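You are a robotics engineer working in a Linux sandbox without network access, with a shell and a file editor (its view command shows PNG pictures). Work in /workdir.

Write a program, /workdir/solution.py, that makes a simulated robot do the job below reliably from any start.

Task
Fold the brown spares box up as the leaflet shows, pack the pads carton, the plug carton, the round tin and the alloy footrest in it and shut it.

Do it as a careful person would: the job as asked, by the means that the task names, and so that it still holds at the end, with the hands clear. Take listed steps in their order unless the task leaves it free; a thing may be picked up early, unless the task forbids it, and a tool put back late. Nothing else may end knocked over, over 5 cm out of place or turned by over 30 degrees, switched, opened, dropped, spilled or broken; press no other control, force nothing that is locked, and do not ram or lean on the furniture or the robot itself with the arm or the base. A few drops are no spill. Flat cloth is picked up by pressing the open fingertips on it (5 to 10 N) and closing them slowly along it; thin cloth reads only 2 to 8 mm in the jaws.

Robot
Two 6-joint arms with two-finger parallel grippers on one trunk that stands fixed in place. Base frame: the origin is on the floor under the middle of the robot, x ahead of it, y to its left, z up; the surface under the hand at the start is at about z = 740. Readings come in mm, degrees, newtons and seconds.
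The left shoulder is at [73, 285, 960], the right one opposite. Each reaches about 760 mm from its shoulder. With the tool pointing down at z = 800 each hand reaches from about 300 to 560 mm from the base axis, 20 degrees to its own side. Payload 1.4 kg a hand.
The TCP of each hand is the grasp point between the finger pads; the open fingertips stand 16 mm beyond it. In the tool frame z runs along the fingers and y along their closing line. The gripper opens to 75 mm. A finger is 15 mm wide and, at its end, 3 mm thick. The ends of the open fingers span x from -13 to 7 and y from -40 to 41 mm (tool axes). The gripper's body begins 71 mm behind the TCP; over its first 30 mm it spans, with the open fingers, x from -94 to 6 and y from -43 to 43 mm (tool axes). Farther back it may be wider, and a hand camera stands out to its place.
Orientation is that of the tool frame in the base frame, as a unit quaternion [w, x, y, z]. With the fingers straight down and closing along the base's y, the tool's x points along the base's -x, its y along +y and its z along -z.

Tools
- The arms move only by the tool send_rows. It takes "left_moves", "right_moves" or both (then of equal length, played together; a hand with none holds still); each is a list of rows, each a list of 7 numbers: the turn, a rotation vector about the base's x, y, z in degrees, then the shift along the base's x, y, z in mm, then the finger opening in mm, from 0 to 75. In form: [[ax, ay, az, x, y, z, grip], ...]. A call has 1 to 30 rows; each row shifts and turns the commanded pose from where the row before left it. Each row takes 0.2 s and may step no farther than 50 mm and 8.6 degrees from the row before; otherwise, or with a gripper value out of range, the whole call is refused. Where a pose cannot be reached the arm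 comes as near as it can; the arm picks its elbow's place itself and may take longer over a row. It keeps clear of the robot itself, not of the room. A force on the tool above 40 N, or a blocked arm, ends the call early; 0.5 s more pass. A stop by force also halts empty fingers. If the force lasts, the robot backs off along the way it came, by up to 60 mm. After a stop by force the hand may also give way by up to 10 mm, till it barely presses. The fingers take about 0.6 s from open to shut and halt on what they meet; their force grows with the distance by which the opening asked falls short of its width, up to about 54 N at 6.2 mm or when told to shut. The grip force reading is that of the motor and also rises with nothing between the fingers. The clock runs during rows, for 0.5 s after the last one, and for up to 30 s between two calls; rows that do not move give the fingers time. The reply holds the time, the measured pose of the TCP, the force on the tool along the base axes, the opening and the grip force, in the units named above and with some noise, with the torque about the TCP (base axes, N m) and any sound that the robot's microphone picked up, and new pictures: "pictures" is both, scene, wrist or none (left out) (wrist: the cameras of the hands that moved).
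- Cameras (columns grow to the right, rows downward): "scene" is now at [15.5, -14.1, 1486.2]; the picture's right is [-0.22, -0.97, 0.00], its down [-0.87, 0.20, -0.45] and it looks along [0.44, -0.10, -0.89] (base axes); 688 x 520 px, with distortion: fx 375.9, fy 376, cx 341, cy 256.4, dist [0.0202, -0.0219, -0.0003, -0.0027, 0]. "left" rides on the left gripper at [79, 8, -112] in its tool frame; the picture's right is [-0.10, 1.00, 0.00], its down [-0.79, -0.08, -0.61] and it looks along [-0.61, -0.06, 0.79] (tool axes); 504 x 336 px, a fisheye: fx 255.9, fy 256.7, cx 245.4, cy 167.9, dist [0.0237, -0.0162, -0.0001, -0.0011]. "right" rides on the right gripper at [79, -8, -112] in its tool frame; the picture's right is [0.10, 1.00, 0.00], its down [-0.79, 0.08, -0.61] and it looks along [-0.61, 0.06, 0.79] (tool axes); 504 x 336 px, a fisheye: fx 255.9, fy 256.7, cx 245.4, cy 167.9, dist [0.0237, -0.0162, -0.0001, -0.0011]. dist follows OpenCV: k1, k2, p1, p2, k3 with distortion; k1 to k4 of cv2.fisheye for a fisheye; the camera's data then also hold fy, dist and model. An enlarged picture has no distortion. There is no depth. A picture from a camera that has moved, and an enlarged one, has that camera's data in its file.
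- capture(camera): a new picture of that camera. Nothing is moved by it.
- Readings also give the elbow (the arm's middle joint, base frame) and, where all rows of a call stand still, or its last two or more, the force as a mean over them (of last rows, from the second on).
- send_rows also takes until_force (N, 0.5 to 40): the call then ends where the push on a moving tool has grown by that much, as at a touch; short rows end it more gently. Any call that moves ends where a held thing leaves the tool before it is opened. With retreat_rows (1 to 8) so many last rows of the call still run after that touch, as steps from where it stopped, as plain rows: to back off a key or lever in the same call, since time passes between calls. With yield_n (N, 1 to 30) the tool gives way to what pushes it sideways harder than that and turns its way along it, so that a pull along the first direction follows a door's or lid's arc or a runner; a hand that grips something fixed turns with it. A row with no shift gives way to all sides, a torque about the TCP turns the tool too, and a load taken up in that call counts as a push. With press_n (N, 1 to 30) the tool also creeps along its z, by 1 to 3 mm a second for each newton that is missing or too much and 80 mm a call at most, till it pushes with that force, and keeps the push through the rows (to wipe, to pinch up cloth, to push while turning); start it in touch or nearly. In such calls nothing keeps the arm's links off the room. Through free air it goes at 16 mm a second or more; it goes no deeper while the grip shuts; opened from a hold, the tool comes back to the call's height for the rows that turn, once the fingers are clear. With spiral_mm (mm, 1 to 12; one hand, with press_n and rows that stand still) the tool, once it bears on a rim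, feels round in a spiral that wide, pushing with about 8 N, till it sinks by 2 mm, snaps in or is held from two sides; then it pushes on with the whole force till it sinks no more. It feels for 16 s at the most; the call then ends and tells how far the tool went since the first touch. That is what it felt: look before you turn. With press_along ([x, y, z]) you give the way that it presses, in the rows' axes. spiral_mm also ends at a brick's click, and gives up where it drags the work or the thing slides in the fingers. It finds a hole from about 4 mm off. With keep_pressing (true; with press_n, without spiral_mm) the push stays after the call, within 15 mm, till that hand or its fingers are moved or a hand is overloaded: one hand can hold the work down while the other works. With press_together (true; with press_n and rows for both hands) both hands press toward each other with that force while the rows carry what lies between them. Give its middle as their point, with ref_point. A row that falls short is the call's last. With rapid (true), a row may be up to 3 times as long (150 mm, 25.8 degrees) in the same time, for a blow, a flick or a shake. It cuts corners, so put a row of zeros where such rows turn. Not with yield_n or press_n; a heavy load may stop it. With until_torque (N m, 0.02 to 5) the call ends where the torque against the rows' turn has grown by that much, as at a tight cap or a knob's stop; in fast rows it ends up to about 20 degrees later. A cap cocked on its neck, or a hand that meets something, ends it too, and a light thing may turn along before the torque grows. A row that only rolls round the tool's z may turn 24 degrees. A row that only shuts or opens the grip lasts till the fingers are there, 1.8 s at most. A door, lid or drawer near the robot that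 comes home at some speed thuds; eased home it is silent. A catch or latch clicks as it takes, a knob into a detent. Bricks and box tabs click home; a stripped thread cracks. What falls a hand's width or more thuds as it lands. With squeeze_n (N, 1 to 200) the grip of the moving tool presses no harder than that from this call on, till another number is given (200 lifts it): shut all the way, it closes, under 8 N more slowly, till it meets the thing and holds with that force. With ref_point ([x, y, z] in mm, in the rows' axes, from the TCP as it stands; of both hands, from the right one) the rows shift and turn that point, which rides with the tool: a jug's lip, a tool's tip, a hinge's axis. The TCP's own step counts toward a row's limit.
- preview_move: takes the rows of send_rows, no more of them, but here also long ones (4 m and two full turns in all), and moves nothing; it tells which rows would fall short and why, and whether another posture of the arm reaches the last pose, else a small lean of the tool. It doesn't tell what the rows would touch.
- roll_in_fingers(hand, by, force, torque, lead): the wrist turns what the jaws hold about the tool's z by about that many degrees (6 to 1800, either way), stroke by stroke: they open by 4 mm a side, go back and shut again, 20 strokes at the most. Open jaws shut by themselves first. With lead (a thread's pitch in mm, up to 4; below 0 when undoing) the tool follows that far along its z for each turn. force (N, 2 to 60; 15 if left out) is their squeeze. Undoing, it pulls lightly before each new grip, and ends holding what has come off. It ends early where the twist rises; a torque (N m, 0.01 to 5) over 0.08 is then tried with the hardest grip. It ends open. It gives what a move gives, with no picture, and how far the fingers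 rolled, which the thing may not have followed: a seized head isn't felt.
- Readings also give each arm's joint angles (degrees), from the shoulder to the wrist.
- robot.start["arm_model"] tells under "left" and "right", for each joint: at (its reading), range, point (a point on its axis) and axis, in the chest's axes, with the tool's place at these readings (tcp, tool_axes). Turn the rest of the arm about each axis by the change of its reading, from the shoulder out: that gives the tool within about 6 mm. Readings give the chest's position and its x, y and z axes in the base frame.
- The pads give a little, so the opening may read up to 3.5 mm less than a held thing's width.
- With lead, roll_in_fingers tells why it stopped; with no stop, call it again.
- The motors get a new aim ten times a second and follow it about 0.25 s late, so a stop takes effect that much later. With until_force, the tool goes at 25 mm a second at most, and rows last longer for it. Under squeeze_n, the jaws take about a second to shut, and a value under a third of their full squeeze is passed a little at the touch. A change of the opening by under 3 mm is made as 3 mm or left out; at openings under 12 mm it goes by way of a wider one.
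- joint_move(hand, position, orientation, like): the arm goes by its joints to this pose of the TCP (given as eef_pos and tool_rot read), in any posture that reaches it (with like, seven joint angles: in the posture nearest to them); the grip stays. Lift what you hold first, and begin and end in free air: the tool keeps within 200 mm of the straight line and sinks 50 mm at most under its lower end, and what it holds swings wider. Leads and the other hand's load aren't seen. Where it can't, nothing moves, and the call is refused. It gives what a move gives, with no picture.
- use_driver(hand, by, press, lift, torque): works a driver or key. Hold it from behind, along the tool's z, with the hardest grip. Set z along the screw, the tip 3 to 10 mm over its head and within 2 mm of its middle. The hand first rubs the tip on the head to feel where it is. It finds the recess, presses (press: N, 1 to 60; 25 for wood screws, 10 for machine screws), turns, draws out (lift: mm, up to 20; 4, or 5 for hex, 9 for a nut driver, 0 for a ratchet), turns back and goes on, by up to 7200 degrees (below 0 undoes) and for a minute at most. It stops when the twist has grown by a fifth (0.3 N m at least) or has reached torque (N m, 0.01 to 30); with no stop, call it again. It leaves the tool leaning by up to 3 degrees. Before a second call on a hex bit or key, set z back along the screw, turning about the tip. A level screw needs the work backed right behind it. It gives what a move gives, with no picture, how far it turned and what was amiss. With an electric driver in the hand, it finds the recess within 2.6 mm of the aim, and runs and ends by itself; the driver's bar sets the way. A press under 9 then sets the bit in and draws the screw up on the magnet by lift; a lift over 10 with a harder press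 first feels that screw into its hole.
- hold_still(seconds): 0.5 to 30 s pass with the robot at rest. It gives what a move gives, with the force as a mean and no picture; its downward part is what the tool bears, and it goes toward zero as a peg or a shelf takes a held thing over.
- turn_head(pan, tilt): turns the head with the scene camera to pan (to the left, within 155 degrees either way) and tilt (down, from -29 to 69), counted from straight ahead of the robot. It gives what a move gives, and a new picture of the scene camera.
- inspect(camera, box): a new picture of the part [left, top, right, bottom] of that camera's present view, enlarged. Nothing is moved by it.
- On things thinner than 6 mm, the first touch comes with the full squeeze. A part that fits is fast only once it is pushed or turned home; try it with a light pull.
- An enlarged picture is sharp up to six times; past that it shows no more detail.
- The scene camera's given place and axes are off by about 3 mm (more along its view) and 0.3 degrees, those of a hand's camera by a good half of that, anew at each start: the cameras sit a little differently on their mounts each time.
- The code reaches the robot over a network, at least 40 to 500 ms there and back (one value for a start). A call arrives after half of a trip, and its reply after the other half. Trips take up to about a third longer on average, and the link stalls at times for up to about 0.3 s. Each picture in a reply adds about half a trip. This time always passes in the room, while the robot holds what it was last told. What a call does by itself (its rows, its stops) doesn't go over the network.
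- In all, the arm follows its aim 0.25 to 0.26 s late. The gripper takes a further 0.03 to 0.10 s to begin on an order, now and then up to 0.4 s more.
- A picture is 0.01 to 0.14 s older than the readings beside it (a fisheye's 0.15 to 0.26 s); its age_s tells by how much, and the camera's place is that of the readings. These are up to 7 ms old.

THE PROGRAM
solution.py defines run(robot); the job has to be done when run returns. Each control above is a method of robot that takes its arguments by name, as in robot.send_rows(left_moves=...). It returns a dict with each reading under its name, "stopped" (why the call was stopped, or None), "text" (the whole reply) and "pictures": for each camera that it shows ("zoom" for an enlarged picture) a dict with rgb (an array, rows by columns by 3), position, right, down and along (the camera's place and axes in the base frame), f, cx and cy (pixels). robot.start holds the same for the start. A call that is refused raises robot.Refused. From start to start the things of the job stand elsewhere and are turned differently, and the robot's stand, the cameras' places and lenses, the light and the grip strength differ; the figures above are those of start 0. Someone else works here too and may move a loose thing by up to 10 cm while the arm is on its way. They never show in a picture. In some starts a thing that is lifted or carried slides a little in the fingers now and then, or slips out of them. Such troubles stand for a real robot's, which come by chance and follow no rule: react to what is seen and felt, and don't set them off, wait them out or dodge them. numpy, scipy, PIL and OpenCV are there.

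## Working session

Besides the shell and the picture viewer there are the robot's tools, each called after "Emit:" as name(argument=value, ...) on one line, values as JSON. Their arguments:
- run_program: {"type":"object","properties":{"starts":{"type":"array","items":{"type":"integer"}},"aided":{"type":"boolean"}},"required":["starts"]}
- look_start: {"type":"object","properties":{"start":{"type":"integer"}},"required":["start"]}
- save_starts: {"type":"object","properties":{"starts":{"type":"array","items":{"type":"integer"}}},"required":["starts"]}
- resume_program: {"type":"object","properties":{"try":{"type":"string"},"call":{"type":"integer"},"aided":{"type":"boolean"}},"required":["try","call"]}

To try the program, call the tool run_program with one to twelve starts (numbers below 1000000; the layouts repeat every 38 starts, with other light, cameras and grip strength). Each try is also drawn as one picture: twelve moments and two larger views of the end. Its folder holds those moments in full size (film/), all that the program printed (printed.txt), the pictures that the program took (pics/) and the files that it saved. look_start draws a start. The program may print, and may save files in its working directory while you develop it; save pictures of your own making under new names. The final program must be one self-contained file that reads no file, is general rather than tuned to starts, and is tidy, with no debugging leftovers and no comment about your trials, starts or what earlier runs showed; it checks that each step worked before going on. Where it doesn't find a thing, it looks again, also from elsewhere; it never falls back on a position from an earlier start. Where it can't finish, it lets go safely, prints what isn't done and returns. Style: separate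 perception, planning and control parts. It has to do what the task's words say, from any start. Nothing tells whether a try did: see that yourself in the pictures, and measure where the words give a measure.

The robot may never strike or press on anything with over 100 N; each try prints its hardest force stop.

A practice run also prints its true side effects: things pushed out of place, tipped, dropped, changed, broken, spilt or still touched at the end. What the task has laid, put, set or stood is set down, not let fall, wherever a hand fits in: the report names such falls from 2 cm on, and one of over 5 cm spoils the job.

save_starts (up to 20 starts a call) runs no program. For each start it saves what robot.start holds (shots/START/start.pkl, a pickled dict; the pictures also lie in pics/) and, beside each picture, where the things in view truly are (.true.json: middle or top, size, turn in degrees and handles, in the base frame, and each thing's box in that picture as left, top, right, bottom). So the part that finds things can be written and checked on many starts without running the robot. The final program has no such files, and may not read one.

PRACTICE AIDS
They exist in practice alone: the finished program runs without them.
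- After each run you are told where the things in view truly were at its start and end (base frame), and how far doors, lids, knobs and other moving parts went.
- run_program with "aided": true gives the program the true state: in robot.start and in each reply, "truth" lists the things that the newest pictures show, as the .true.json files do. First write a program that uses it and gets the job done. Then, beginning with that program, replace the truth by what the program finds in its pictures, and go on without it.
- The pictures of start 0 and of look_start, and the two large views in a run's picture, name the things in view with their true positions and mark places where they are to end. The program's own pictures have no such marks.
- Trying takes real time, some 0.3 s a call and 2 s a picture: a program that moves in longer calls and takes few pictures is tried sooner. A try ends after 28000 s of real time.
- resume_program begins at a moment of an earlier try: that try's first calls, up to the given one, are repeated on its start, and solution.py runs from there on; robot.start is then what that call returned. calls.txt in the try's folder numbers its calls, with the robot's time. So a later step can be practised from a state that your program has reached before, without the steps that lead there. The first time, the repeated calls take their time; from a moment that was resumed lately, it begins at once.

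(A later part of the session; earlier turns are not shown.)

```bash
cd /workdir && cat lib/d_control.py lib/e_eyes.py
```

```text
# ======================================================================
# Control: the two arms
# ======================================================================

STIFFNESS = vec(80, 80, 80, 22, 15, 15)
FRICTION_LAG = vec(0.33, 1.1, 0.8, 0.7, 0.55, 0.55)
WRIST_DELAY = vec(0, 0, 0, 0.17, 0.16, 0.13)
LINK_FLEX = 0.11
MOST_GIVE = 12.0
ROW_TIME = 0.2
TIP = vec(1.5, 0, 16)
STAND = (((-44, 0, -60), 232, 930), ((84, 0, -122), 194, 893))


class Failure(Exception):
    """A step cannot be done or did not work."""


class PoseError:
    """Learns how the true tool pose differs from the one read: joint offsets, sag, play, and the seat of base and hand."""

    SPREADS = np.r_[[1.5] * 6, 0.01, 0.08, 0.12, 0.25, 0.4, 0.2, [0.05] * 6, [2.5] * 3, [0.25] * 3, [6.0] * 3,
                    0.4, 0.6, 0.3]
    TYPICAL = np.r_[[0.0] * 6, 0, 0.03, 0.1, 0.35, 0.4, 0, -0.14, -0.03, 0, 0, -0.13, -0.1, [0.0] * 9, 0, -1.1, 0]
    MASSES = ((1, 1, vec(0, 0, 132), 1.5), (2, 2, vec(122, 0, 55), 1.0), (3, 3, vec(50, 0, 20), 0.5),
              (4, 4, vec(0, 0, -40), 0.4), (5, 4, vec(80, 0, -50), 0.7))

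    def __init__(self, kin):
        self.kin = kin
        self.mean, self.cov = self.TYPICAL.copy(), np.diag(self.SPREADS ** 2)

    def gravity(self, q):
        motions, torques = self.kin.links(q), np.zeros(6)
        for link, origin, offset, mass in self.MASSES:
            centre = apply(motions[link], self.kin.points[origin] + offset)
            for j in range(link + 1):
                axis, arm = motions[j][:3, :3] @ self.kin.axes[j], centre - apply(motions[j], self.kin.points[j])
                torques[j] += (axis[1] * arm[0] - axis[0] * arm[1]) * 9.81e-3 * mass
        return torques

    def basis(self, q, heading):
        jac, tool = self.kin.jacobian(q), self.kin.forward(q)
        swing = np.radians(np.cross(np.eye(3), tool[:3, 3] - self.kin.base)).T
        return np.c_[jac, jac * self.gravity(q), jac * heading, np.kron(np.eye(2), tool[:3, :3]),
                     np.block([[np.eye(3), swing], [np.zeros((3, 3)), np.eye(3)]])]

    def true_pose(self, q, heading):
        """The joints' share of the error is applied exactly, the seats' share to first order."""
        m = self.mean
        tool = self.kin.forward(q + m[:6] + m[6:12] * self.gravity(q) + m[12:18] * heading)
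        return frame(pos=m[24:27]) @ about(self.kin.base, m[27:30], 1.0) @ tool @ frame(turn(m[21:24]), m[18:21])

    def spreads(self, q):
        basis = self.basis(q, np.zeros(6))
        variance = np.diag(basis @ self.cov @ basis.T)
        return np.sqrt(variance[:3].max()) + 1.0, np.sqrt(variance[3:].max()) + 0.3

    def learn(self, q, heading, seen, cov, centre, doubt):
        """seen: the tool's pose as a picture of the box gives it; doubt: covariance of the box's x, y and yaw.
        Returns the box's share of the miss, and the doubt that is left."""
        expected, size = self.true_pose(q, heading), len(self.mean)
        miss = np.r_[seen[:3, 3] - expected[:3, 3], rotvec(seen[:3, :3] @ expected[:3, :3].T)]
        swing = np.r_[np.radians(np.cross(Z, seen[:3, 3] - centre)), Z]
        basis = np.c_[self.basis(q, heading), -np.eye(6)[:, :2], -swing]
        prior = block_diag(self.cov, doubt)
        noise = cov + np.diag([0.6 ** 2] * 3 + [0.12 ** 2] * 3)
        gain = prior @ basis.T @ np.linalg.inv(basis @ prior @ basis.T + noise)
        step, left = gain @ miss, prior - gain @ basis @ prior
        self.mean, self.cov, self.miss = self.mean + step[:size], left[:size, :size], miss
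        return step[size:], left[size:, size:]


def read_pose(reply, name):
    w, x, y, z = reply[name + "_tool_rot"]
    return frame(Rotation.from_quat([x, y, z, w]).as_matrix(), reply[name + "_eef_pos"])


class Arm:
    """One arm's state: what it was told (aim), what it is meant to reach (goal) and where it truly is (pose)."""

    def __init__(self, name, start):
        self.name, self.side = name, 1 if name == "left" else -1
        self.kin = Kinematics(start["arm_model"][name], vec(*start["chest position"]))
        self.error = PoseError(self.kin)
        self.mount = inverse(read_pose(start, name)) @ View(start["pictures"][name]).given
        self.heading, self.trim = np.zeros((2, 6))
        self.q = self.kin.solve(read_pose(start, name))[0]
        self.read(start)
        self.grip = float(np.clip(self.opening, 0, 75))
        self.forget_aim()

    def read(self, reply):
        q = self.kin.solve(read_pose(reply, self.name))[0]
        self.heading = np.clip(self.heading + (q - self.q) / 0.4, -1, 1)
        self.q, self.opening = q, reply[self.name + "_opening"]
        self.force, self.squeeze = vec(*reply[self.name + "_ft_force"]), reply[self.name + "_finger_force"]
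        if self.name + "_joint angles" in reply:
            self.posture = list(reply[self.name + "_joint angles"])

    def forget_aim(self):
        """After a stop the robot holds the pose that it has reached."""
        self.aim, self.goal_q, self.goal = self.kin.forward(self.q), self.q, self.pose
        self.lead, self.push = np.zeros((2, 6))

    @property
    def pose(self):
        return self.error.true_pose(self.q, self.heading)

    def point(self, at):
        """Where a point of the tool truly is, with the links bent by the present push."""
        return apply(self.error.true_pose(self.q - LINK_FLEX * self.give(self.q, self.push), self.heading), at)

    def joints_for(self, pose):
        """The readings at which the tool truly has this pose."""
        wanted = pose
        for _ in range(3):
            q, margin = self.kin.solve(wanted)
            wanted = pose @ inverse(self.error.true_pose(q, np.zeros(6))) @ self.kin.forward(q)
        return self.kin.solve(wanted)

    def margin(self, pose):
        """Above 0 if the arm reaches the pose without meeting a joint's limit or the robot's stand."""
        q, margin = self.joints_for(pose)
        for point, front, top in STAND:
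            x, _, z = apply(self.kin.forward(q), point)
            margin = min(margin, max(x - front, z - top) / 2)
        return margin

    def hulls(self, pose, opening):
        """Hand and arm as convex point sets, with the tool at this pose."""
        return [apply(pose, part) for part in hand_parts(opening)] + arm_parts(self.kin, self.kin.solve(pose)[0])

    def give(self, q, push):
        """By how many degrees the joints yield while the tool exerts this force (N) and torque (N m)."""
        jac = self.kin.jacobian(q)
        give = np.degrees((np.degrees(jac[:3].T @ push[:3]) / 1000 + jac[3:].T @ push[3:]) / STIFFNESS)
        return give / max(1.0, np.abs(give).max() / MOST_GIVE)

    def shortfall(self, play=2.0):
        """By how far the fingertips fall short of their goal, and the further push that would make up for it."""
        short = apply(self.goal, TIP) - self.point(TIP)
        lever = self.goal[:3, :3] @ TIP
        jac = self.kin.jacobian(self.q)
        swing = np.degrees(jac[:3]) + np.cross(jac[3:].T, lever).T
        force = np.linalg.solve(swing / STIFFNESS @ swing.T / 1000, short - np.clip(short, -play, play))
        return np.linalg.norm(short), np.r_[force, np.cross(lever, force) / 1000]

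    def sample(self, steps, speed):
        """Joint angles, opening and push for each row along straight legs between the waypoints."""
        samples, pose, grip, push = [], self.goal, self.grip, self.push
        for step in steps:
            shift, angle = distance(pose, step.pose)
            target = grip if step.grip is None else step.grip
            count = int(np.ceil(max(shift / (ROW_TIME * speed), angle / min(6.0, 0.06 * speed), abs(target - grip) / 25,
                                    np.linalg.norm((step.push - push)[:3]) / 4, step.wait / ROW_TIME, 0.5) - 1e-6))
            for share in np.arange(1, count + 1) / count:
                q, margin = self.joints_for(blend(pose, step.pose, share))
                if margin < -1:
                    raise Failure("the %s arm cannot reach %s" % (self.name, np.round(step.pose[:3, 3])))
                samples.append((q, grip + (target - grip) * share, push + (step.push - push) * share))
            pose, grip, push = step.pose, target, step.push
        return samples

    def swing(self, poses, grip, speed):
        """Samples that go from pose to pose by the joints."""
        samples, q = [], self.goal_q
        for pose in poses:
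            target, margin = self.joints_for(pose)
            if margin < -1:
                raise Failure("the %s arm cannot reach %s" % (self.name, np.round(pose[:3, 3])))
            shift, angle = distance(self.kin.forward(q), self.kin.forward(target))
            count = int(max(shift / (ROW_TIME * speed), angle / 7, np.abs(target - q).max() / 7)) + 1
            samples += [(q + (target - q) * share, grip, np.zeros(6)) for share in np.arange(1, count + 1) / count]
            q = target
        return samples

    def rows(self, samples):
        """The samples as rows, led ahead by the friction's lag, the wrist's delay and the yield under the push."""
        rows, samples = [], samples + samples[-1:]
        for n, (q, self.grip, self.push) in enumerate(samples):
            rate = (samples[min(n + 1, len(samples) - 1)][0] - self.goal_q) / (2 * ROW_TIME)
            self.lead = np.clip(self.lead + (q - self.goal_q) / 0.15, -1, 1)
            self.goal_q = q
            command = q + FRICTION_LAG * self.lead + WRIST_DELAY * rate + self.trim
            command += (1 + LINK_FLEX) * self.give(q, self.push)
            aim = self.kin.forward(np.clip(command, *self.kin.limits.T))
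            row = np.r_[rotvec(aim[:3, :3] @ self.aim[:3, :3].T), aim[:3, 3] - self.aim[:3, 3]]
            row /= max(1.0, np.linalg.norm(row[:3]) / 8.55, np.linalg.norm(row[3:]) / 49.5)
            self.aim = frame(turn(row[:3]) @ self.aim[:3, :3], self.aim[:3, 3] + row[3:])
            rows.append([*map(float, row), float(np.clip(self.grip, 0, 75))])
        self.goal = self.error.true_pose(self.goal_q, np.zeros(6))
        return rows


class Step:
    """A waypoint: true tool pose, finger opening (None: unchanged), the force that the tool's point at pushes with
    (or force and torque about the TCP), and the least time for the leg."""

    def __init__(self, pose, grip=None, push=(0, 0, 0), at=(0, 0, 16), wait=0.0):
        self.pose, self.grip, self.wait = pose, grip, wait
        self.push = push if len(push) == 6 else np.r_[push, np.cross(pose[:3, :3] @ at, push) / 1000]


class Rig:
    """Sends paths to the robot and keeps both arms' state."""

    def __init__(self, robot):
        self.robot = robot
        self.left, self.right = Arm("left", robot.start), Arm("right", robot.start)
        self.arms = (self.left, self.right)
        self.reply = robot.start

    def other(self, arm):
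        return self.right if arm is self.left else self.left

    def take(self, reply):
        self.reply = reply
        for arm in self.arms:
            if arm.name + "_eef_pos" in reply:
                arm.read(reply)
        return reply

    def move(self, arm, *steps, **options):
        return self.move_both({arm: steps}, **options)

    def move_both(self, paths, speed=150.0, free=False, **options):
        """Follow the waypoints at speed mm a second; free: they end in free air, where the miss trims the joints.
        Returns why the robot stopped early, or None."""
        return self.play({arm: arm.sample([s if isinstance(s, Step) else Step(s) for s in steps], speed)
                          for arm, steps in paths.items()}, free, **options)

    def follow(self, arm, steps, speed=80.0, within=5.5, most=8.0):
        """Go from waypoint to waypoint against a load that is not well known: push on by what the arm falls short."""
        extra = np.zeros(6)
        for step in steps:
            for _ in range(2):
                stop = self.move(arm, Step(step.pose, step.grip, step.push + extra, wait=step.wait), speed=speed)
                if self.trace: self.trace(extra)  # dev
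                if stop:
                    return stop
                short, push = arm.shortfall()
                extra = 0.8 * extra + 0.8 * push
                extra /= max(1.0, np.linalg.norm(extra[:3]) / most)
                if short < within:
                    break
            if short > 3 * within:
                return "blocked"
        return None

    trace = None  # dev

    def play(self, plans, free=False, **options):
        length = max(len(samples) for samples in plans.values())
        for part in np.array_split(np.arange(length), int(np.ceil(length / 29))):
            moves = {arm.name + "_moves": arm.rows([samples[min(n, len(samples) - 1)] for n in part])
                     for arm, samples in plans.items()}
            reply = self.take(self.robot.send_rows(**moves, **options))
            if reply["stopped"]:
                for arm in self.arms:
                    arm.forget_aim()
                return reply["stopped"]
            if "out of reach" in reply["text"]:
                log("OUT OF REACH", [v for k, v in reply.items() if "out of reach" in k])  # dev
                return self.hold_measured(plans)
        for arm in plans if free else ():
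            arm.trim = np.clip(arm.trim + 0.3 * np.clip(arm.goal_q - arm.q, -0.8, 0.8), -1.0, 1.0)
        return None

    def hold_measured(self, arms, rise=15.0):
        """After a call that fell short the aim is not known: set it anew a little above the present pose."""
        for arm in arms:
            pose = frame(pos=Z * rise) @ arm.kin.forward(arm.q)
            x, y, z, w = Rotation.from_matrix(pose[:3, :3]).as_quat()
            try:
                self.take(self.robot.joint_move(hand=arm.name, position=pose[:3, 3].tolist(), orientation=[w, x, y, z],
                                                like=arm.posture))
            except self.robot.Refused as refusal:
                log("REFUSED", refusal)  # dev
                pose = arm.kin.forward(arm.q)
            arm.forget_aim()
            arm.aim = pose
        return "out of reach"


# ======================================================================
# Looking: the cameras, tied to one world frame
# ======================================================================

DOWN = np.diag([-1.0, 1.0, -1.0])


class Eyes:
    """Takes pictures. The world frame is the scene camera's, levelled on the flat blank."""

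    def __init__(self, rig):
        self.rig, self.robot = rig, rig.robot
        self.level, self.box, self.doubt = np.eye(4), None, np.zeros((3, 3))
        self.overview = View(rig.robot.start["pictures"]["scene"])

    def scene(self, reply=None):
        reply = reply or self.robot.capture(camera="scene")
        TRUTH.update(truth_of(reply))  # dev
        self.overview = View(reply["pictures"]["scene"])
        self.overview.pose = self.level @ self.overview.given
        return self.overview

    def zoom(self, points, margin=8):
        """An enlarged scene picture that holds the points."""
        self.overview.pose = self.level @ self.overview.given
        pixels = self.overview.project(points)
        low = np.maximum(pixels.min(0) - margin, 0)
        high = np.minimum(pixels.max(0) + margin, self.overview.size - 1)
        view = View(self.robot.inspect(camera="scene", box=[int(v) for v in (*low, *high)])["pictures"]["zoom"])
        view.pose = self.level @ view.given
        return view

    def wrist(self, arm):
        reply = self.robot.capture(camera=arm.name)
        TRUTH.update(truth_of(reply))  # dev
        view = View(reply["pictures"][arm.name])
        view.pose = arm.pose @ arm.mount
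        return view

    def robot_hulls(self, viewer=None):
        """Convex point sets that cover both arms, without the camera that is looking."""
        hulls = []
        for arm in self.rig.arms:
            parts = hand_parts(arm.opening)
            hulls += [apply(arm.pose, part) for part in (parts[:3] if arm is viewer else parts)]
            if arm is not viewer:
                hulls += arm_parts(arm.kin, arm.q)
        return hulls

    def blocker(self, viewer=None, margin=4.0):
        hulls = self.robot_hulls(viewer)
        fixed = None if viewer is None else (viewer.pose @ viewer.mount)[:3, 3]

        def blocked(points, eye):
            if fixed is not None:
                points, eye = points + fixed - eye, fixed
            return hidden_by(hulls, points, eye, margin) | (points[:, 0] < PLATE_SHADOW)
        return blocked

    def level_on(self, box):
        """Take the flat blank as the measure of the bench's height and tilt. Returns whether it is seen clearly."""
        view = self.zoom(box_points(box))
        fit = Fit(view, box, dict(x=10, y=10, yaw=3, z=5, roll=0.3, pitch=0.3), blocked=self.blocker()).run(18)
        if fit.support < 0.7:
            return False
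        eye, centre = view.pose[:3, 3], fit.box.pose[:3, 3]
        x, y, _ = centre + (centre - eye) * (TABLE_Z - centre[2]) / (centre[2] - eye[2])
        flat = Box(x, y, fit.box["yaw"])
        self.level = flat.pose @ inverse(fit.box.pose) @ self.level
        self.box, self.overview.pose = flat, self.level @ self.overview.given
        return True

    def touched(self, shift=14.0, angle=3.0):
        """The box may have slid by about this much."""
        self.doubt = np.diag(np.maximum(np.diag(self.doubt), vec(shift, shift, angle) ** 2))

    def doubtful(self, folds):
        """These ranges of folds, and a wide one for every other crease that has been worked."""
        box = self.box
        return {n: folds.get(n, (max(0, box[n] - 24), box[n] + 20)) for n in PANELS if n in folds or box[n] > 5}

    def scan_folds(self, view, folds, blocked):
        """Scan the creases whose angles are in doubt. Returns the Box, and the spreads of its worked creases."""
        box = self.box
        for name, (low, high) in folds.items():
            box = box.changed(**{name: Fit(view, box, blocked=blocked).scan(name, np.arange(low, high + 1, 2.0))})
        return box, {name: 2.0 for name in PANELS if abs(box[name]) > 1 or name in folds}

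    def fit_wrist(self, arm, view, folds):
        box, blocked, pivot = self.box, self.blocker(arm), arm.pose[:3, 3]
        shift, angle = arm.error.spreads(arm.q)
        reach = min(30.0, 8 + 1.2 * shift + 6 * angle)
        slide, swing = self.doubt[0, 0] ** 0.5, self.doubt[2, 2] ** 0.5
        spreads = (2 * np.hypot(shift, slide), 2 * np.hypot(angle, swing))
        skip = [n for name in folds for n in carried(name)]
        view.pose = arm.pose @ arm.mount
        if slide > 3:
            view.pose = inverse(Fit(view, box, blocked=blocked, skip=skip).locate(3 * slide, 3 * swing)) @ view.pose
        if folds:
            view.pose, reach = Fit(view, box, {}, spreads, blocked, pivot, skip).run(reach).camera, 4.0
        return Fit(view, *self.scan_folds(view, folds, blocked), spreads, blocked, pivot).run(reach)

    def look(self, arm, **folds):
        """From one wrist picture, update the box and the arm's pose error. folds: for the creases that have just been
        worked, the least and greatest likely angle. Returns whether the picture served."""
        view, box = self.wrist(arm), self.box
        for ranges in (folds, self.doubtful(folds)):
            self.fit = fit = self.fit_wrist(arm, view, ranges)
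            if fit.support >= 0.7 and fit.count >= 40:
                break
            log("   weak look %.2f n %d" % (fit.support, fit.count))  # dev
        else:
            return False
        step, self.doubt = arm.error.learn(arm.q, arm.heading, fit.camera @ inverse(arm.mount), fit.cov[-6:, -6:],
                                           box.pose[:3, 3], self.doubt)
        self.box = fit.box.changed(x=box["x"] + step[0], y=box["y"] + step[1], yaw=box["yaw"] + step[2])
        arm.goal = arm.error.true_pose(arm.goal_q, np.zeros(6))
        return True

    def review(self, **folds):
        """Find the box anew with the head's camera, wherever it has got to. Returns whether it is as the model says."""
        overview = self.scene()
        for swing, step in ((60, 3.0), (4, 1.0)):
            self.box, _ = find_box(overview, self.box, self.box["yaw"] + np.arange(-swing, swing + 0.1, step))
        view, blocked, free = self.zoom(box_points(self.box), 20), self.blocker(), dict(x=8, y=8, yaw=3)
        self.box = Fit(view, self.box, free, blocked=blocked, skip=[n for name in folds for n in carried(name)]).run(16).box
        box, bent = self.scan_folds(view, folds, blocked)
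        self.fit = Fit(view, box, dict(free, **bent), blocked=blocked).run(8)
        self.box, self.doubt = self.fit.box, np.diag([2.5 ** 2, 2.5 ** 2, 0.8 ** 2])
        return self.fit.support > 0.6

    def find(self, view, kind, x_range, y_range, others):
        """The thing of that kind within the area and clear of the other things, or None."""
        def allowed(xs, ys):
            return np.all([xs > -np.inf] + [np.hypot(xs - o.place[0], ys - o.place[1]) > 25 for o in others], axis=0)
        thing, score = find_thing(view, kind, x_range, y_range, allowed)
        log("   find", kind.name, "%.2f" % score, thing.place[:2].round(), round(thing.yaw))  # dev
        return Thing(kind, *thing.place[:2], thing.yaw, CARD * self.box.holds(thing.place)) if score > 0.37 else None

    def spot(self, arm, thing, others, reach=125):
        """Look for a thing with the wrist camera, round the place where it should be."""
        x, y, _ = thing.place
        seen = self.find(self.wrist(arm), thing.kind, (x - reach, x + reach), (y - reach, y + reach), others)
        return seen and seen.turned(thing.yaw + (0 if thing.kind.round else wrap(2 * (seen.yaw - thing.yaw)) / 2))


def box_points(box, names=PANELS):
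    frames = box.frames()
    return np.concatenate([apply(frames[n], np.c_[PANELS[n].outline, np.zeros(len(PANELS[n].outline))]) for n in names])
```

```bash
cd /workdir && cat lib/f_plan.py lib/g_hands.py
```

```text
# ======================================================================
# Planning: hand poses and paths, worked out from the box as it is seen
# ======================================================================

def hand(yaw, lean, tip, at=TIP):
    """A tool pose with its point at on tip; lean: the direction that the fingers point to, and how far from down."""
    rot = turn(vec(sind(lean[0]), -cosd(lean[0]), 0), lean[1]) @ turn(Z, yaw) @ DOWN
    return frame(rot, vec(*tip) - rot @ at)


def raised(pose, height):
    return frame(pos=Z * height) @ pose


def drawn_back(pose, length):
    return pose @ frame(pos=-Z * length)


def free_way(arm, target, grip, obstacles, speed):
    """Samples that take the arm to the target clear of the obstacles, over the top where need be."""
    def room(q):
        hulls = arm.hulls(arm.error.true_pose(q, np.zeros(6)), max(grip, arm.grip))
        return min(clearance(hulls, obstacles, 25.0), min(hull[:, 2].min() for hull in hulls[:5]) - TABLE_Z)

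    needed = min(room(arm.goal_q), room(arm.joints_for(target)[0]), 25.0) - 3
    best = None
    for height in (0, 120, 190, 260, 330):
        lifted = [raised(pose, TABLE_Z + height - pose[2, 3]) for pose in (arm.goal, target)
                  if pose[2, 3] < TABLE_Z + height - 10]
        samples = arm.swing([pose for pose in lifted if arm.margin(pose) > 0] + [target], grip, speed)
        least = min(room(q) for q, _, _ in samples)
        if least >= needed:
            return samples
        if best is None or least > best[0]:
            best = least, samples
    if best[0] <= 0 < needed:
        raise Failure("the %s arm finds no free way" % arm.name)
    return best[1]


def crease_moment(angle, length):
    """What a crease of this length resists with (N mm) when first bent to this angle."""
    return length / 167 * min(13.0 * angle, 250.0)


class Straddle:
    """The jaws across a crease whose inner panel lies on the bench: u runs outward from the crease, z up from the
    bench, and lean tips the hand inward. The hand camera is on the side that camera (a world direction) names, and
    tilt tips the hand to that side."""

    def __init__(self, box, name, along, camera, tilt=0.0):
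        panel = PANELS[name]
        side = np.cross(Z, panel.outward)
        place = frame(np.c_[panel.outward, side, Z], panel.hinge * (1, 1, 0) + np.abs(side) * along)
        self.frame = box.frames()[panel.parent] @ place
        self.depth = {"inner": 50.9, "top": 57.6}.get(name, panel.depth)
        self.axis, self.length = -self.frame[:3, 1], np.linalg.norm(panel.outline[0] - panel.outline[-1])
        self.sense = np.sign(self.frame[:3, 1] @ camera)
        self.rot = turn(Z, -90 * self.sense) @ DOWN @ turn(Y, -tilt)
        self.tip = TIP + X * 4.5 * (tilt > 0)

    def pose(self, lean, u, z, at):
        rot = turn(Y, -lean) @ self.rot
        return self.frame @ frame(rot, vec(u, 0, z) - rot @ at)

    def heel(self, opening):
        """The inner fingertip's outer corner, in the tool frame."""
        return self.tip - Y * self.sense * (opening / 2 + 3)

    def standing(self, lean, inset, opening, press=0.0, height=CARD, grip=None, wait=0.0, both=False, inward=0.0):
        """The inner fingertip on the inner panel, its heel inset from the crease; both: the press is shared."""
        heel, push = self.heel(opening), -Z * press - self.frame[:3, 0] * inward
        return Step(self.pose(lean, -inset, height, heel), grip, push, self.tip if both else heel, wait)

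    def span(self, lean, inset, start):
        """The opening while the outer pad carries the panel's edge along from the angle start."""
        rise = min(self.depth * sind(start) + inset * sind(lean), 0.9 * self.depth)
        return np.sqrt(self.depth ** 2 - rise ** 2) + inset * cosd(lean) - 3

    def greatest_lean(self, arm, wanted):
        for lean in range(20, wanted + 1, 2):
            if min(arm.margin(self.standing(lean, *place).pose) for place in ((18, 45), (6, 3))) < 3:
                return lean - 2
        return wanted


def ear_grip(box, name, angle, sense, tilt):
    """The jaws on an ear's top edge; sense 1 has the hand camera beyond the ear's free end, -1 over its crease."""
    panel = PANELS[name]
    down, outward = -PANELS[panel.parent].outward, panel.outward
    rot = np.c_[outward * sense, np.cross(down, outward * sense), down] @ turn(Y, -tilt)
    place, rest = (box.changed(**{panel.parent: side, name: angle}).frames()[name]
                   for side in (84, np.interp(angle, (0, 60), (box[panel.parent], 82))))
    rot, spot = place[:3, :3] @ rot, apply(rest, -down * 123 + outward * 120 + Z * CARD / 2)
    torque = place[:3, :3] @ panel.axis * crease_moment(angle, 48) / 1000
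    return Step(frame(rot, spot - rot @ TIP), None, np.r_[0, 0, 0, torque])


FRONT_GRIP = -45.0
PALM = vec(-90, 0, -71)


def front_path(box):
    """Three lists of waypoints: the shut fingers go under the front strip; they raise the wall; the outer finger backs
    the wall while the inner one rolls the strip over the ears and down."""
    jaw = Straddle(box, "front", FRONT_GRIP, -X)

    def step(u, z, lean, opening, inward, down):
        pose = jaw.pose(lean, u, z, jaw.heel(max(opening, 9 * (u < 0)) - 3))
        return Step(pose, opening, -jaw.frame[:3, 0] * inward - Z * down, jaw.heel(opening), 0.4)

    def on_inner(front, top, inner, reach):
        place = box.changed(front=front, top=top, inner=inner).frames()["inner"]
        return apply(inverse(jaw.frame) @ place, PANELS["inner"].hinge * Y - Y * reach)[::2]
    bend = box["inner"] + 8
    # the inner fingertip's place; lean and opening; the push inward and down
    enter = (125, 70, -48, 0, 0, 0), (125, 14, -48, 0, 0, 0), (95, 7, -48, 0, 0, 0), (72, 6, -48, 0, 0, 0)
    rise = ((62, 8, -48, 0, 3, -1), (57, 18, -48, 0, 3, -3), (50, 32, -48, 0, 3, -3), (39, 45, -48, 0, 3, -2),
            (28, 53, -48, 0, 3, 0), (*on_inner(62, 3, bend, 12), -48, 0, 3, 0))
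    roll = ((*on_inner(68, 4, bend + 2, 24), -50, 36, 3, 1), (*on_inner(82, 7, bend + 10, 26), -42, 38, 4, 3),
            (*on_inner(90, 15, 70, 28), -32, 36, 5, 6), (*on_inner(90, 28, 72, 30), -20, 36, 5, 9),
            (*on_inner(90, 40, 75, 32), -8, 36, 4, 13), (*on_inner(90, 52, 78, 34), -2, 33, 3, 16),
            (*on_inner(90, 65, 80, 36), 0, 29, 2, 17))
    shut = (-21, 26, 0, 20, 1, 13), (-11, 22, 0, 9, 0, 8)
    return [[step(*row) for row in rows] for rows in (enter, rise, roll, shut)]


def hem_press(box, tip, rise, press, grip):
    """The jaws, their tip left in its place on the double wall, tipped along the wall till the palm is at this height."""
    reach = PALM - TIP
    level = np.degrees(np.arcsin((TABLE_Z + rise - tip[2]) / np.linalg.norm(reach)))
    rot = Straddle(box, "front", 0, -X, level - np.degrees(np.arctan(reach[2] / reach[0]))).pose(0, 0, 0, TIP)[:3, :3]
    return Step(frame(rot, tip - rot @ TIP), grip, -Z * press, PALM, 0.4)


def lid_touch(box, back, lid, reach, lean, push=1.2):
    """The shut fingertips on the outside of the lid, reach from its crease, or of the flap if the lid ends before."""
    jaw, name = Straddle(box, "back", 0, -X), "lid" if reach < PANELS["lid"].depth else "flap"
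    place = box.changed(back=back, lid=lid, flap=box["flap"] + 8).frames()[name]
    u, _, z = apply(inverse(jaw.frame) @ place, (PANELS["lid"].hinge + Y * reach) * Y)
    return Step(jaw.pose(lean, u, z, jaw.heel(0)), 0, place[:3, 2] * push)


WORK_EDGE = -250.0
PACKING = {"pads carton": (-39, 32), "plug carton": (15, 28), "round tin": (-32, -44), "alloy footrest": (55, 10)}
HOVER = 60.0


def out_of_the_way(arm, thing, bench, reach=470.0):
    """Whether the thing lies on the bench beside the folding work, where the hand takes it from above."""
    low, high = thing.hull().min(0), thing.hull().max(0)
    return (high[1] < WORK_EDGE and low[1] > bench[1] + 18 and low[0] > bench[0] + 18 and thing.place[0] > 255
            and np.linalg.norm((thing.place - arm.kin.base)[:2]) < reach)


def parking_places(arm, thing, bench, others):
    """Places out of the way, filled from the near side, that leave the jaws room round this thing and the others."""
    places = [Thing(thing.kind, x, y, yaw) for x in np.arange(280, 570, 12.0) for y in np.arange(-280, -440, -12.0)
              for yaw in range(0, 360, 30)]
    places.sort(key=lambda p: p.place[0] + abs(p.place[1] + 304) + 30 * abs(cosd(p.yaw)) + abs(wrap(p.yaw - thing.yaw)) / 9)
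    free = []
    for beside, reach in ((26, 470), (17, 505)):
        for place in places:
            if len(free) < 150 and out_of_the_way(arm, place, bench, reach) and min(
                    clearance([place.hull(beside)], [other.hull() for other in others], 1.0),
                    clearance([place.hull()], [other.hull(beside) for other in others], 1.0)) > 0.5:
                free.append(place)
    return free


def packing_places(box, kind):
    """The thing's place in the box, lying either way round, and then places a little off it."""
    x, y = PACKING[kind.name]
    return [Thing(kind, *apply(box.pose, (x + dx, y + dy, 0))[:2], box["yaw"] + yaw, CARD)
            for dx, dy in ((0, 0), (4, 0), (-4, 0), (4, -5), (8, 0), (30, -3)) for yaw in (90, 270)]


def grasps(thing, steepest):
    """Ways to take the thing, the plainest first: the thing as the jaws face it, and the tool's pose in its frame."""
    length, width, _ = thing.kind.size
    options = []
    for yaw in range(0, 360, 15 if thing.kind.round else 180):
        for lean in (0, 12, -12, 24, -24, 36, -36, 46, -46):
            for tilt in (0,) if width > 30 else (0, 12, -12, 22, -22):
                for shift in (0,) if thing.kind.round else (0, length / 4, -length / 4):
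                    rot = turn(X, tilt) @ turn(Y, lean) @ DOWN
                    grasp = frame(rot, vec(shift, 0, 13 + 0.2 * abs(tilt)) - rot @ (TIP - 8 * Z))
                    cost = abs(lean) + 3 * abs(tilt) + abs(shift)
                    options.append((cost + abs(wrap(thing.yaw + yaw - 45)) / 25, thing.turned(thing.yaw + yaw), grasp))
    return [option[1:] for option in sorted(options, key=lambda option: option[0]) if option[0] < steepest]


def hand_fits(arm, pose, opening, obstacles, room):
    """Whether the hand can come down to this pose along its fingers."""
    if min(arm.margin(pose), arm.margin(drawn_back(pose, HOVER))) < 2:
        return False
    hulls = arm.hulls(pose, opening)
    return (min(hull[:, 2].min() for hull in hulls[2:]) > TABLE_Z + 12 and clearance(hulls[:2], obstacles, room) >= room
            and clearance(hulls[2:], obstacles, 8.0) >= 8)


def carry_way(arm, grasp, thing, target, obstacles):
    """Tool poses that carry the thing level and as low as is clear to over the target, or None."""
    swing = wrap(target.yaw - thing.yaw)
    for height in (32, 74):
        for angle in (swing, swing - 360 * np.sign(swing)):
            stops = [Thing(thing.kind, *(thing.place + (target.place - thing.place) * share)[:2], thing.yaw + angle * share, height)
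                     for share in np.linspace(0, 1, 9)]
            if all(arm.margin(stop.pose @ grasp) > 1 for stop in stops) and all(
                    clearance([stop.hull()] + arm.hulls(stop.pose @ grasp, 50)[2:], obstacles, 8.0) >= 8 for stop in stops):
                return [stop.pose @ grasp for stop in stops]
    return None


def plan_transfer(arm, thing, targets, obstacles, steepest):
    """The thing as the jaws face it, the grasp, the opening to come down with and the target; None if there is no way."""
    width = thing.kind.size[1]
    standing = [hull for hull in obstacles if hull[:, 2].max() > TABLE_Z + 6]
    for faced, grasp in grasps(thing, steepest):
        for opening in (width + 22, width + 13):
            if hand_fits(arm, faced.pose @ grasp, opening, standing, 2.0):
                for target in targets:
                    if (hand_fits(arm, target.pose @ grasp, width + 9, standing, 0.5)
                            and clearance([target.hull()], standing, 2.0) >= 2 and carry_way(arm, grasp, faced, target, standing)):
                        return faced, grasp, opening, target
                break
    return None


def rake_pose(arm, thing, obstacles):
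    """The shut fingers hooked over the far edge of a thing that lies too far off to be taken, and the way to draw it."""
    out = unit((thing.place - arm.kin.base) * (1, 1, 0))
    across = thing.pose[:3, 1] * np.sign(thing.pose[:3, 1] @ out)
    way = across if across @ out > 0.7 and not thing.kind.round else out
    tip = thing.place + way * (((thing.hull() - thing.place) @ way).max() + 11) + Z * 11
    azimuth = np.degrees(np.arctan2(out[1], out[0]))
    for lean in (25, 35, 42, 48, 53):
        for yaw in (90, -90):
            pose = hand(azimuth + yaw, (azimuth, lean), tip)
            if hand_fits(arm, pose, 0, obstacles, 2.0):
                return pose, -way
    raise Failure("the %s lies where the hand cannot take it" % thing.kind.name)


# ======================================================================
# The job: moving about, looking and shifting the box
# ======================================================================

PARK = {"left": frame(DOWN, (250, 520, 1000)), "right": frame(DOWN, (250, -480, 1000))}
SURVEY = {"left": ((-20, (0, 15), (20, 120, 110)), (-80, (-90, 30), (-20, 20, 80)),
                   (30, (0, 10), (-40, 200, 80)), (-90, (0, 25), (-120, 60, 70))),
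          "right": ((90, (90, 35), (0, -60, 80)), (40, (40, 20), (-30, -80, 110)),
                    (90, (0, 30), (-120, 0, 70)), (0, (60, 25), (-40, -140, 80)))}


class Worker:
    """The robot at the bench: what all steps of the job share."""

    def __init__(self, robot):
        self.rig = Rig(robot)
        self.eyes = Eyes(self.rig)
        self.left, self.right = self.rig.arms
        self.holder, self.bench, self.leaflet, self.things = None, None, [], {}

    @property
    def box(self):
        return self.eyes.box

    def expect(self, **folds):
        self.eyes.box = self.box.changed(**folds)

    def others(self, name):
        return [thing for key, thing in self.things.items() if key != name]

    def obstacles(self, arm, without=None):
        other = self.rig.other(arm)
        return (other.hulls(other.pose, other.opening) + self.leaflet + [thing.hull() for thing in self.others(without)]
                + (self.box.slabs() if self.box else []))

    def travel(self, arm, pose, grip=None, speed=200.0):
        samples = free_way(arm, pose, arm.grip if grip is None else grip, self.obstacles(arm), speed)
        if self.rig.play({arm: samples}, free=True):
            raise Failure("the %s arm was stopped on its way" % arm.name)

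    def park(self, *arms):
        for arm in arms or self.rig.arms:
            if distance(arm.goal, PARK[arm.name])[0] > 30:
                self.travel(arm, PARK[arm.name])

    def review(self, **folds):
        """Take the hands out of the view and find the box anew. Returns whether it is as it should be."""
        self.park()
        good = self.eyes.review(**folds)
        seen(self.eyes, None, good, folds)  # dev
        return good

    def look(self, arm, **folds):
        """Look at the box from where the hand is; if it isn't where it should be, find it and look again."""
        self.eyes.touched(5.0, 1.5)
        good = self.eyes.look(arm, **folds)
        seen(self.eyes, arm, good, folds)  # dev
        if good or self.holder:
            return
        stance, grip = inverse(self.box.pose) @ arm.goal, arm.grip
        if not (self.review(**folds) or self.review(**self.eyes.doubtful(folds))):
            raise Failure("the box is not seen clearly")
        if arm.margin(self.box.pose @ stance) > 0:
            self.travel(arm, self.box.pose @ stance, grip)
            good = self.eyes.look(arm, **folds)
            seen(self.eyes, arm, good, folds)  # dev

    def take_stock(self):
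        """Find the flat blank, the bench's edges and the leaflet."""
        self.rig.move_both({arm: [PARK[arm.name]] for arm in self.rig.arms}, speed=220)
        for pan, tilt in ((12, 62), (-10, 62), (35, 58)):
            view = self.eyes.scene(self.rig.take(self.rig.robot.turn_head(pan=pan, tilt=tilt)))
            box, share = find_box(view, Box(400, 100, 0), np.arange(-180, 180, 2.0))
            if share > 0.4 and self.eyes.level_on(box):
                self.bench, self.leaflet = find_bench(view), find_leaflet(view)
                log("bench", self.bench, "leaflet", self.leaflet and self.leaflet[0][:2, :2].round().tolist())  # dev
                return
        raise Failure("the flat blank is not to be seen")

    def survey(self, arm, views=4):
        """Learn the arm's pose error from several views of the blank."""
        for yaw, lean, tip in SURVEY[arm.name][:views]:
            spot = self.box.pose[:3, 3] + tip
            poses = [hand(yaw, lean, spot + share * (vec(370, 150 * arm.side, spot[2]) - spot)) for share in (0, 0.25, 0.5, 0.7)]
            for pose in [pose for pose in poses if arm.margin(pose) > 2][:1]:
                self.travel(arm, pose)
                good = self.eyes.look(arm)
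                seen(self.eyes, arm, good)  # dev
                if not good:
                    self.review()

    def drag(self, spots, goal):
        """Slide the box to the goal under the open fingertips of one hand, or of both, which can turn it."""
        stands, shifts = {}, {}
        for arm, spot in spots.items():
            shifts[arm] = apply(goal.pose, spot) - apply(self.box.pose, spot)
            options = [hand(yaw, (yaw, lean), apply(self.box.pose, spot) + Z * lean / 10)
                       for lean in (0, 10, 20, 30)[2 * len(spots) - 2:] for yaw in (-60 * arm.side, -35 * arm.side)]
            stands[arm] = max(options, key=lambda pose: min(10, arm.margin(raised(pose, 75)),
                                                            arm.margin(frame(pos=shifts[arm] + Z * 75) @ pose)))
            self.travel(arm, raised(stands[arm], 75), 75)
        self.rig.move_both({arm: [raised(pose, 8)] for arm, pose in stands.items()}, speed=120)
        self.rig.move_both({arm: [raised(pose, 2), Step(pose, push=-Z * 11, wait=0.8)] for arm, pose in stands.items()}, speed=50)
        first, rest = {arm: arm.point(TIP) for arm in spots}, dict(shifts)
        for _ in range(3):
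            paths = {}
            for arm in spots:
                push = 11 * (0.5 * rest[arm] / max(3.0, np.linalg.norm(rest[arm])) - Z)
                before, stands[arm] = stands[arm], frame(pos=rest[arm]) @ stands[arm]
                paths[arm] = [Step(before, push=push), Step(stands[arm], push=push), Step(stands[arm], push=push, wait=0.4)]
            self.rig.move_both(paths, speed=80)
            rest = {arm: (shifts[arm] - arm.point(TIP) + first[arm]) * (1, 1, 0) for arm in spots}
            tell(self.rig, " drag %s" % np.round(list(rest.values())).tolist())  # dev
            if all(rest[arm] @ unit(shifts[arm]) < 5 for arm in spots):
                break
        ends = {arm: frame(pos=(arm.point(TIP) - apply(pose, TIP)) * (1, 1, 0)) @ pose for arm, pose in stands.items()}
        self.rig.move_both({arm: [Step(end, push=-Z * 8), end, raised(end, 8), raised(end, 75)] for arm, end in ends.items()},
                           speed=120, free=True)
        tell(self.rig, "dragged")  # dev
        x, y, _ = goal.pose[:3, 3] - np.mean(list(rest.values()), axis=0)
        self.eyes.box = goal.changed(x=x, y=y)
        self.eyes.touched(angle=3.0 + len(spots))
        self.look(next(iter(spots)))

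    def bring(self, x, y, within=12.0, yaw=None, room=12.0):
        """Shift the box to this place, or as near to it as leaves room to the leaflet; if a yaw is given, turn it to that."""
        for _ in range(5):
            box = self.box
            turning = yaw is not None and abs(wrap(yaw - box["yaw"])) > 5 and np.hypot(x - box["x"], y - box["y"]) < 110
            goal = box.changed(x=x, y=y, yaw=yaw if turning else box["yaw"])
            while clearance(goal.slabs(), self.leaflet, room) < room:
                goal = goal.changed(x=goal["x"] - 3)
            if turning:
                middle = Y * 110 * (box["front"] > 45) + Z * CARD
                self.drag({self.left: middle + Y * 115, self.right: middle - Y * 100}, goal)
            elif distance(box.pose, goal.pose)[0] > within or clearance(box.slabs(), self.leaflet, room) < room - 8:
                arm = self.left if y + box["y"] > 0 or box["near_back"] > 45 else self.right
                self.park(self.rig.other(arm))
                self.drag({arm: vec(-10, 215 if box["near_back"] > 45 else 20 * arm.side, CARD)}, goal)
            else:
                return

    def bear(self, arm, steps, press, along=-Z, **options):
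        """Follow the steps while the robot keeps the tool bearing down with press; its aim drifts by that."""
        return self.rig.move(arm, *steps, press_n=float(press), press_along=along.tolist(), **options)

    def hold(self, arm, pose, press):
        """Set the shut fingertips down on the card and keep it pressed to the bench."""
        self.travel(arm, raised(pose, 25), 0)
        self.rig.move(arm, raised(pose, 8), speed=80)
        self.bear(arm, [Step(pose, push=-Z * force, wait=0.6) for force in (3, press - 8, press - 8)], press,
                  speed=40, keep_pressing=True)
        self.holder = arm
        tell(self.rig, "hold", arm, self.box.pose)  # dev

    def lift_off(self, arm, height=70.0):
        self.rig.hold_measured([arm], 10)
        self.rig.move(arm, raised(arm.pose, height))
        self.holder = None if arm is self.holder else self.holder
```

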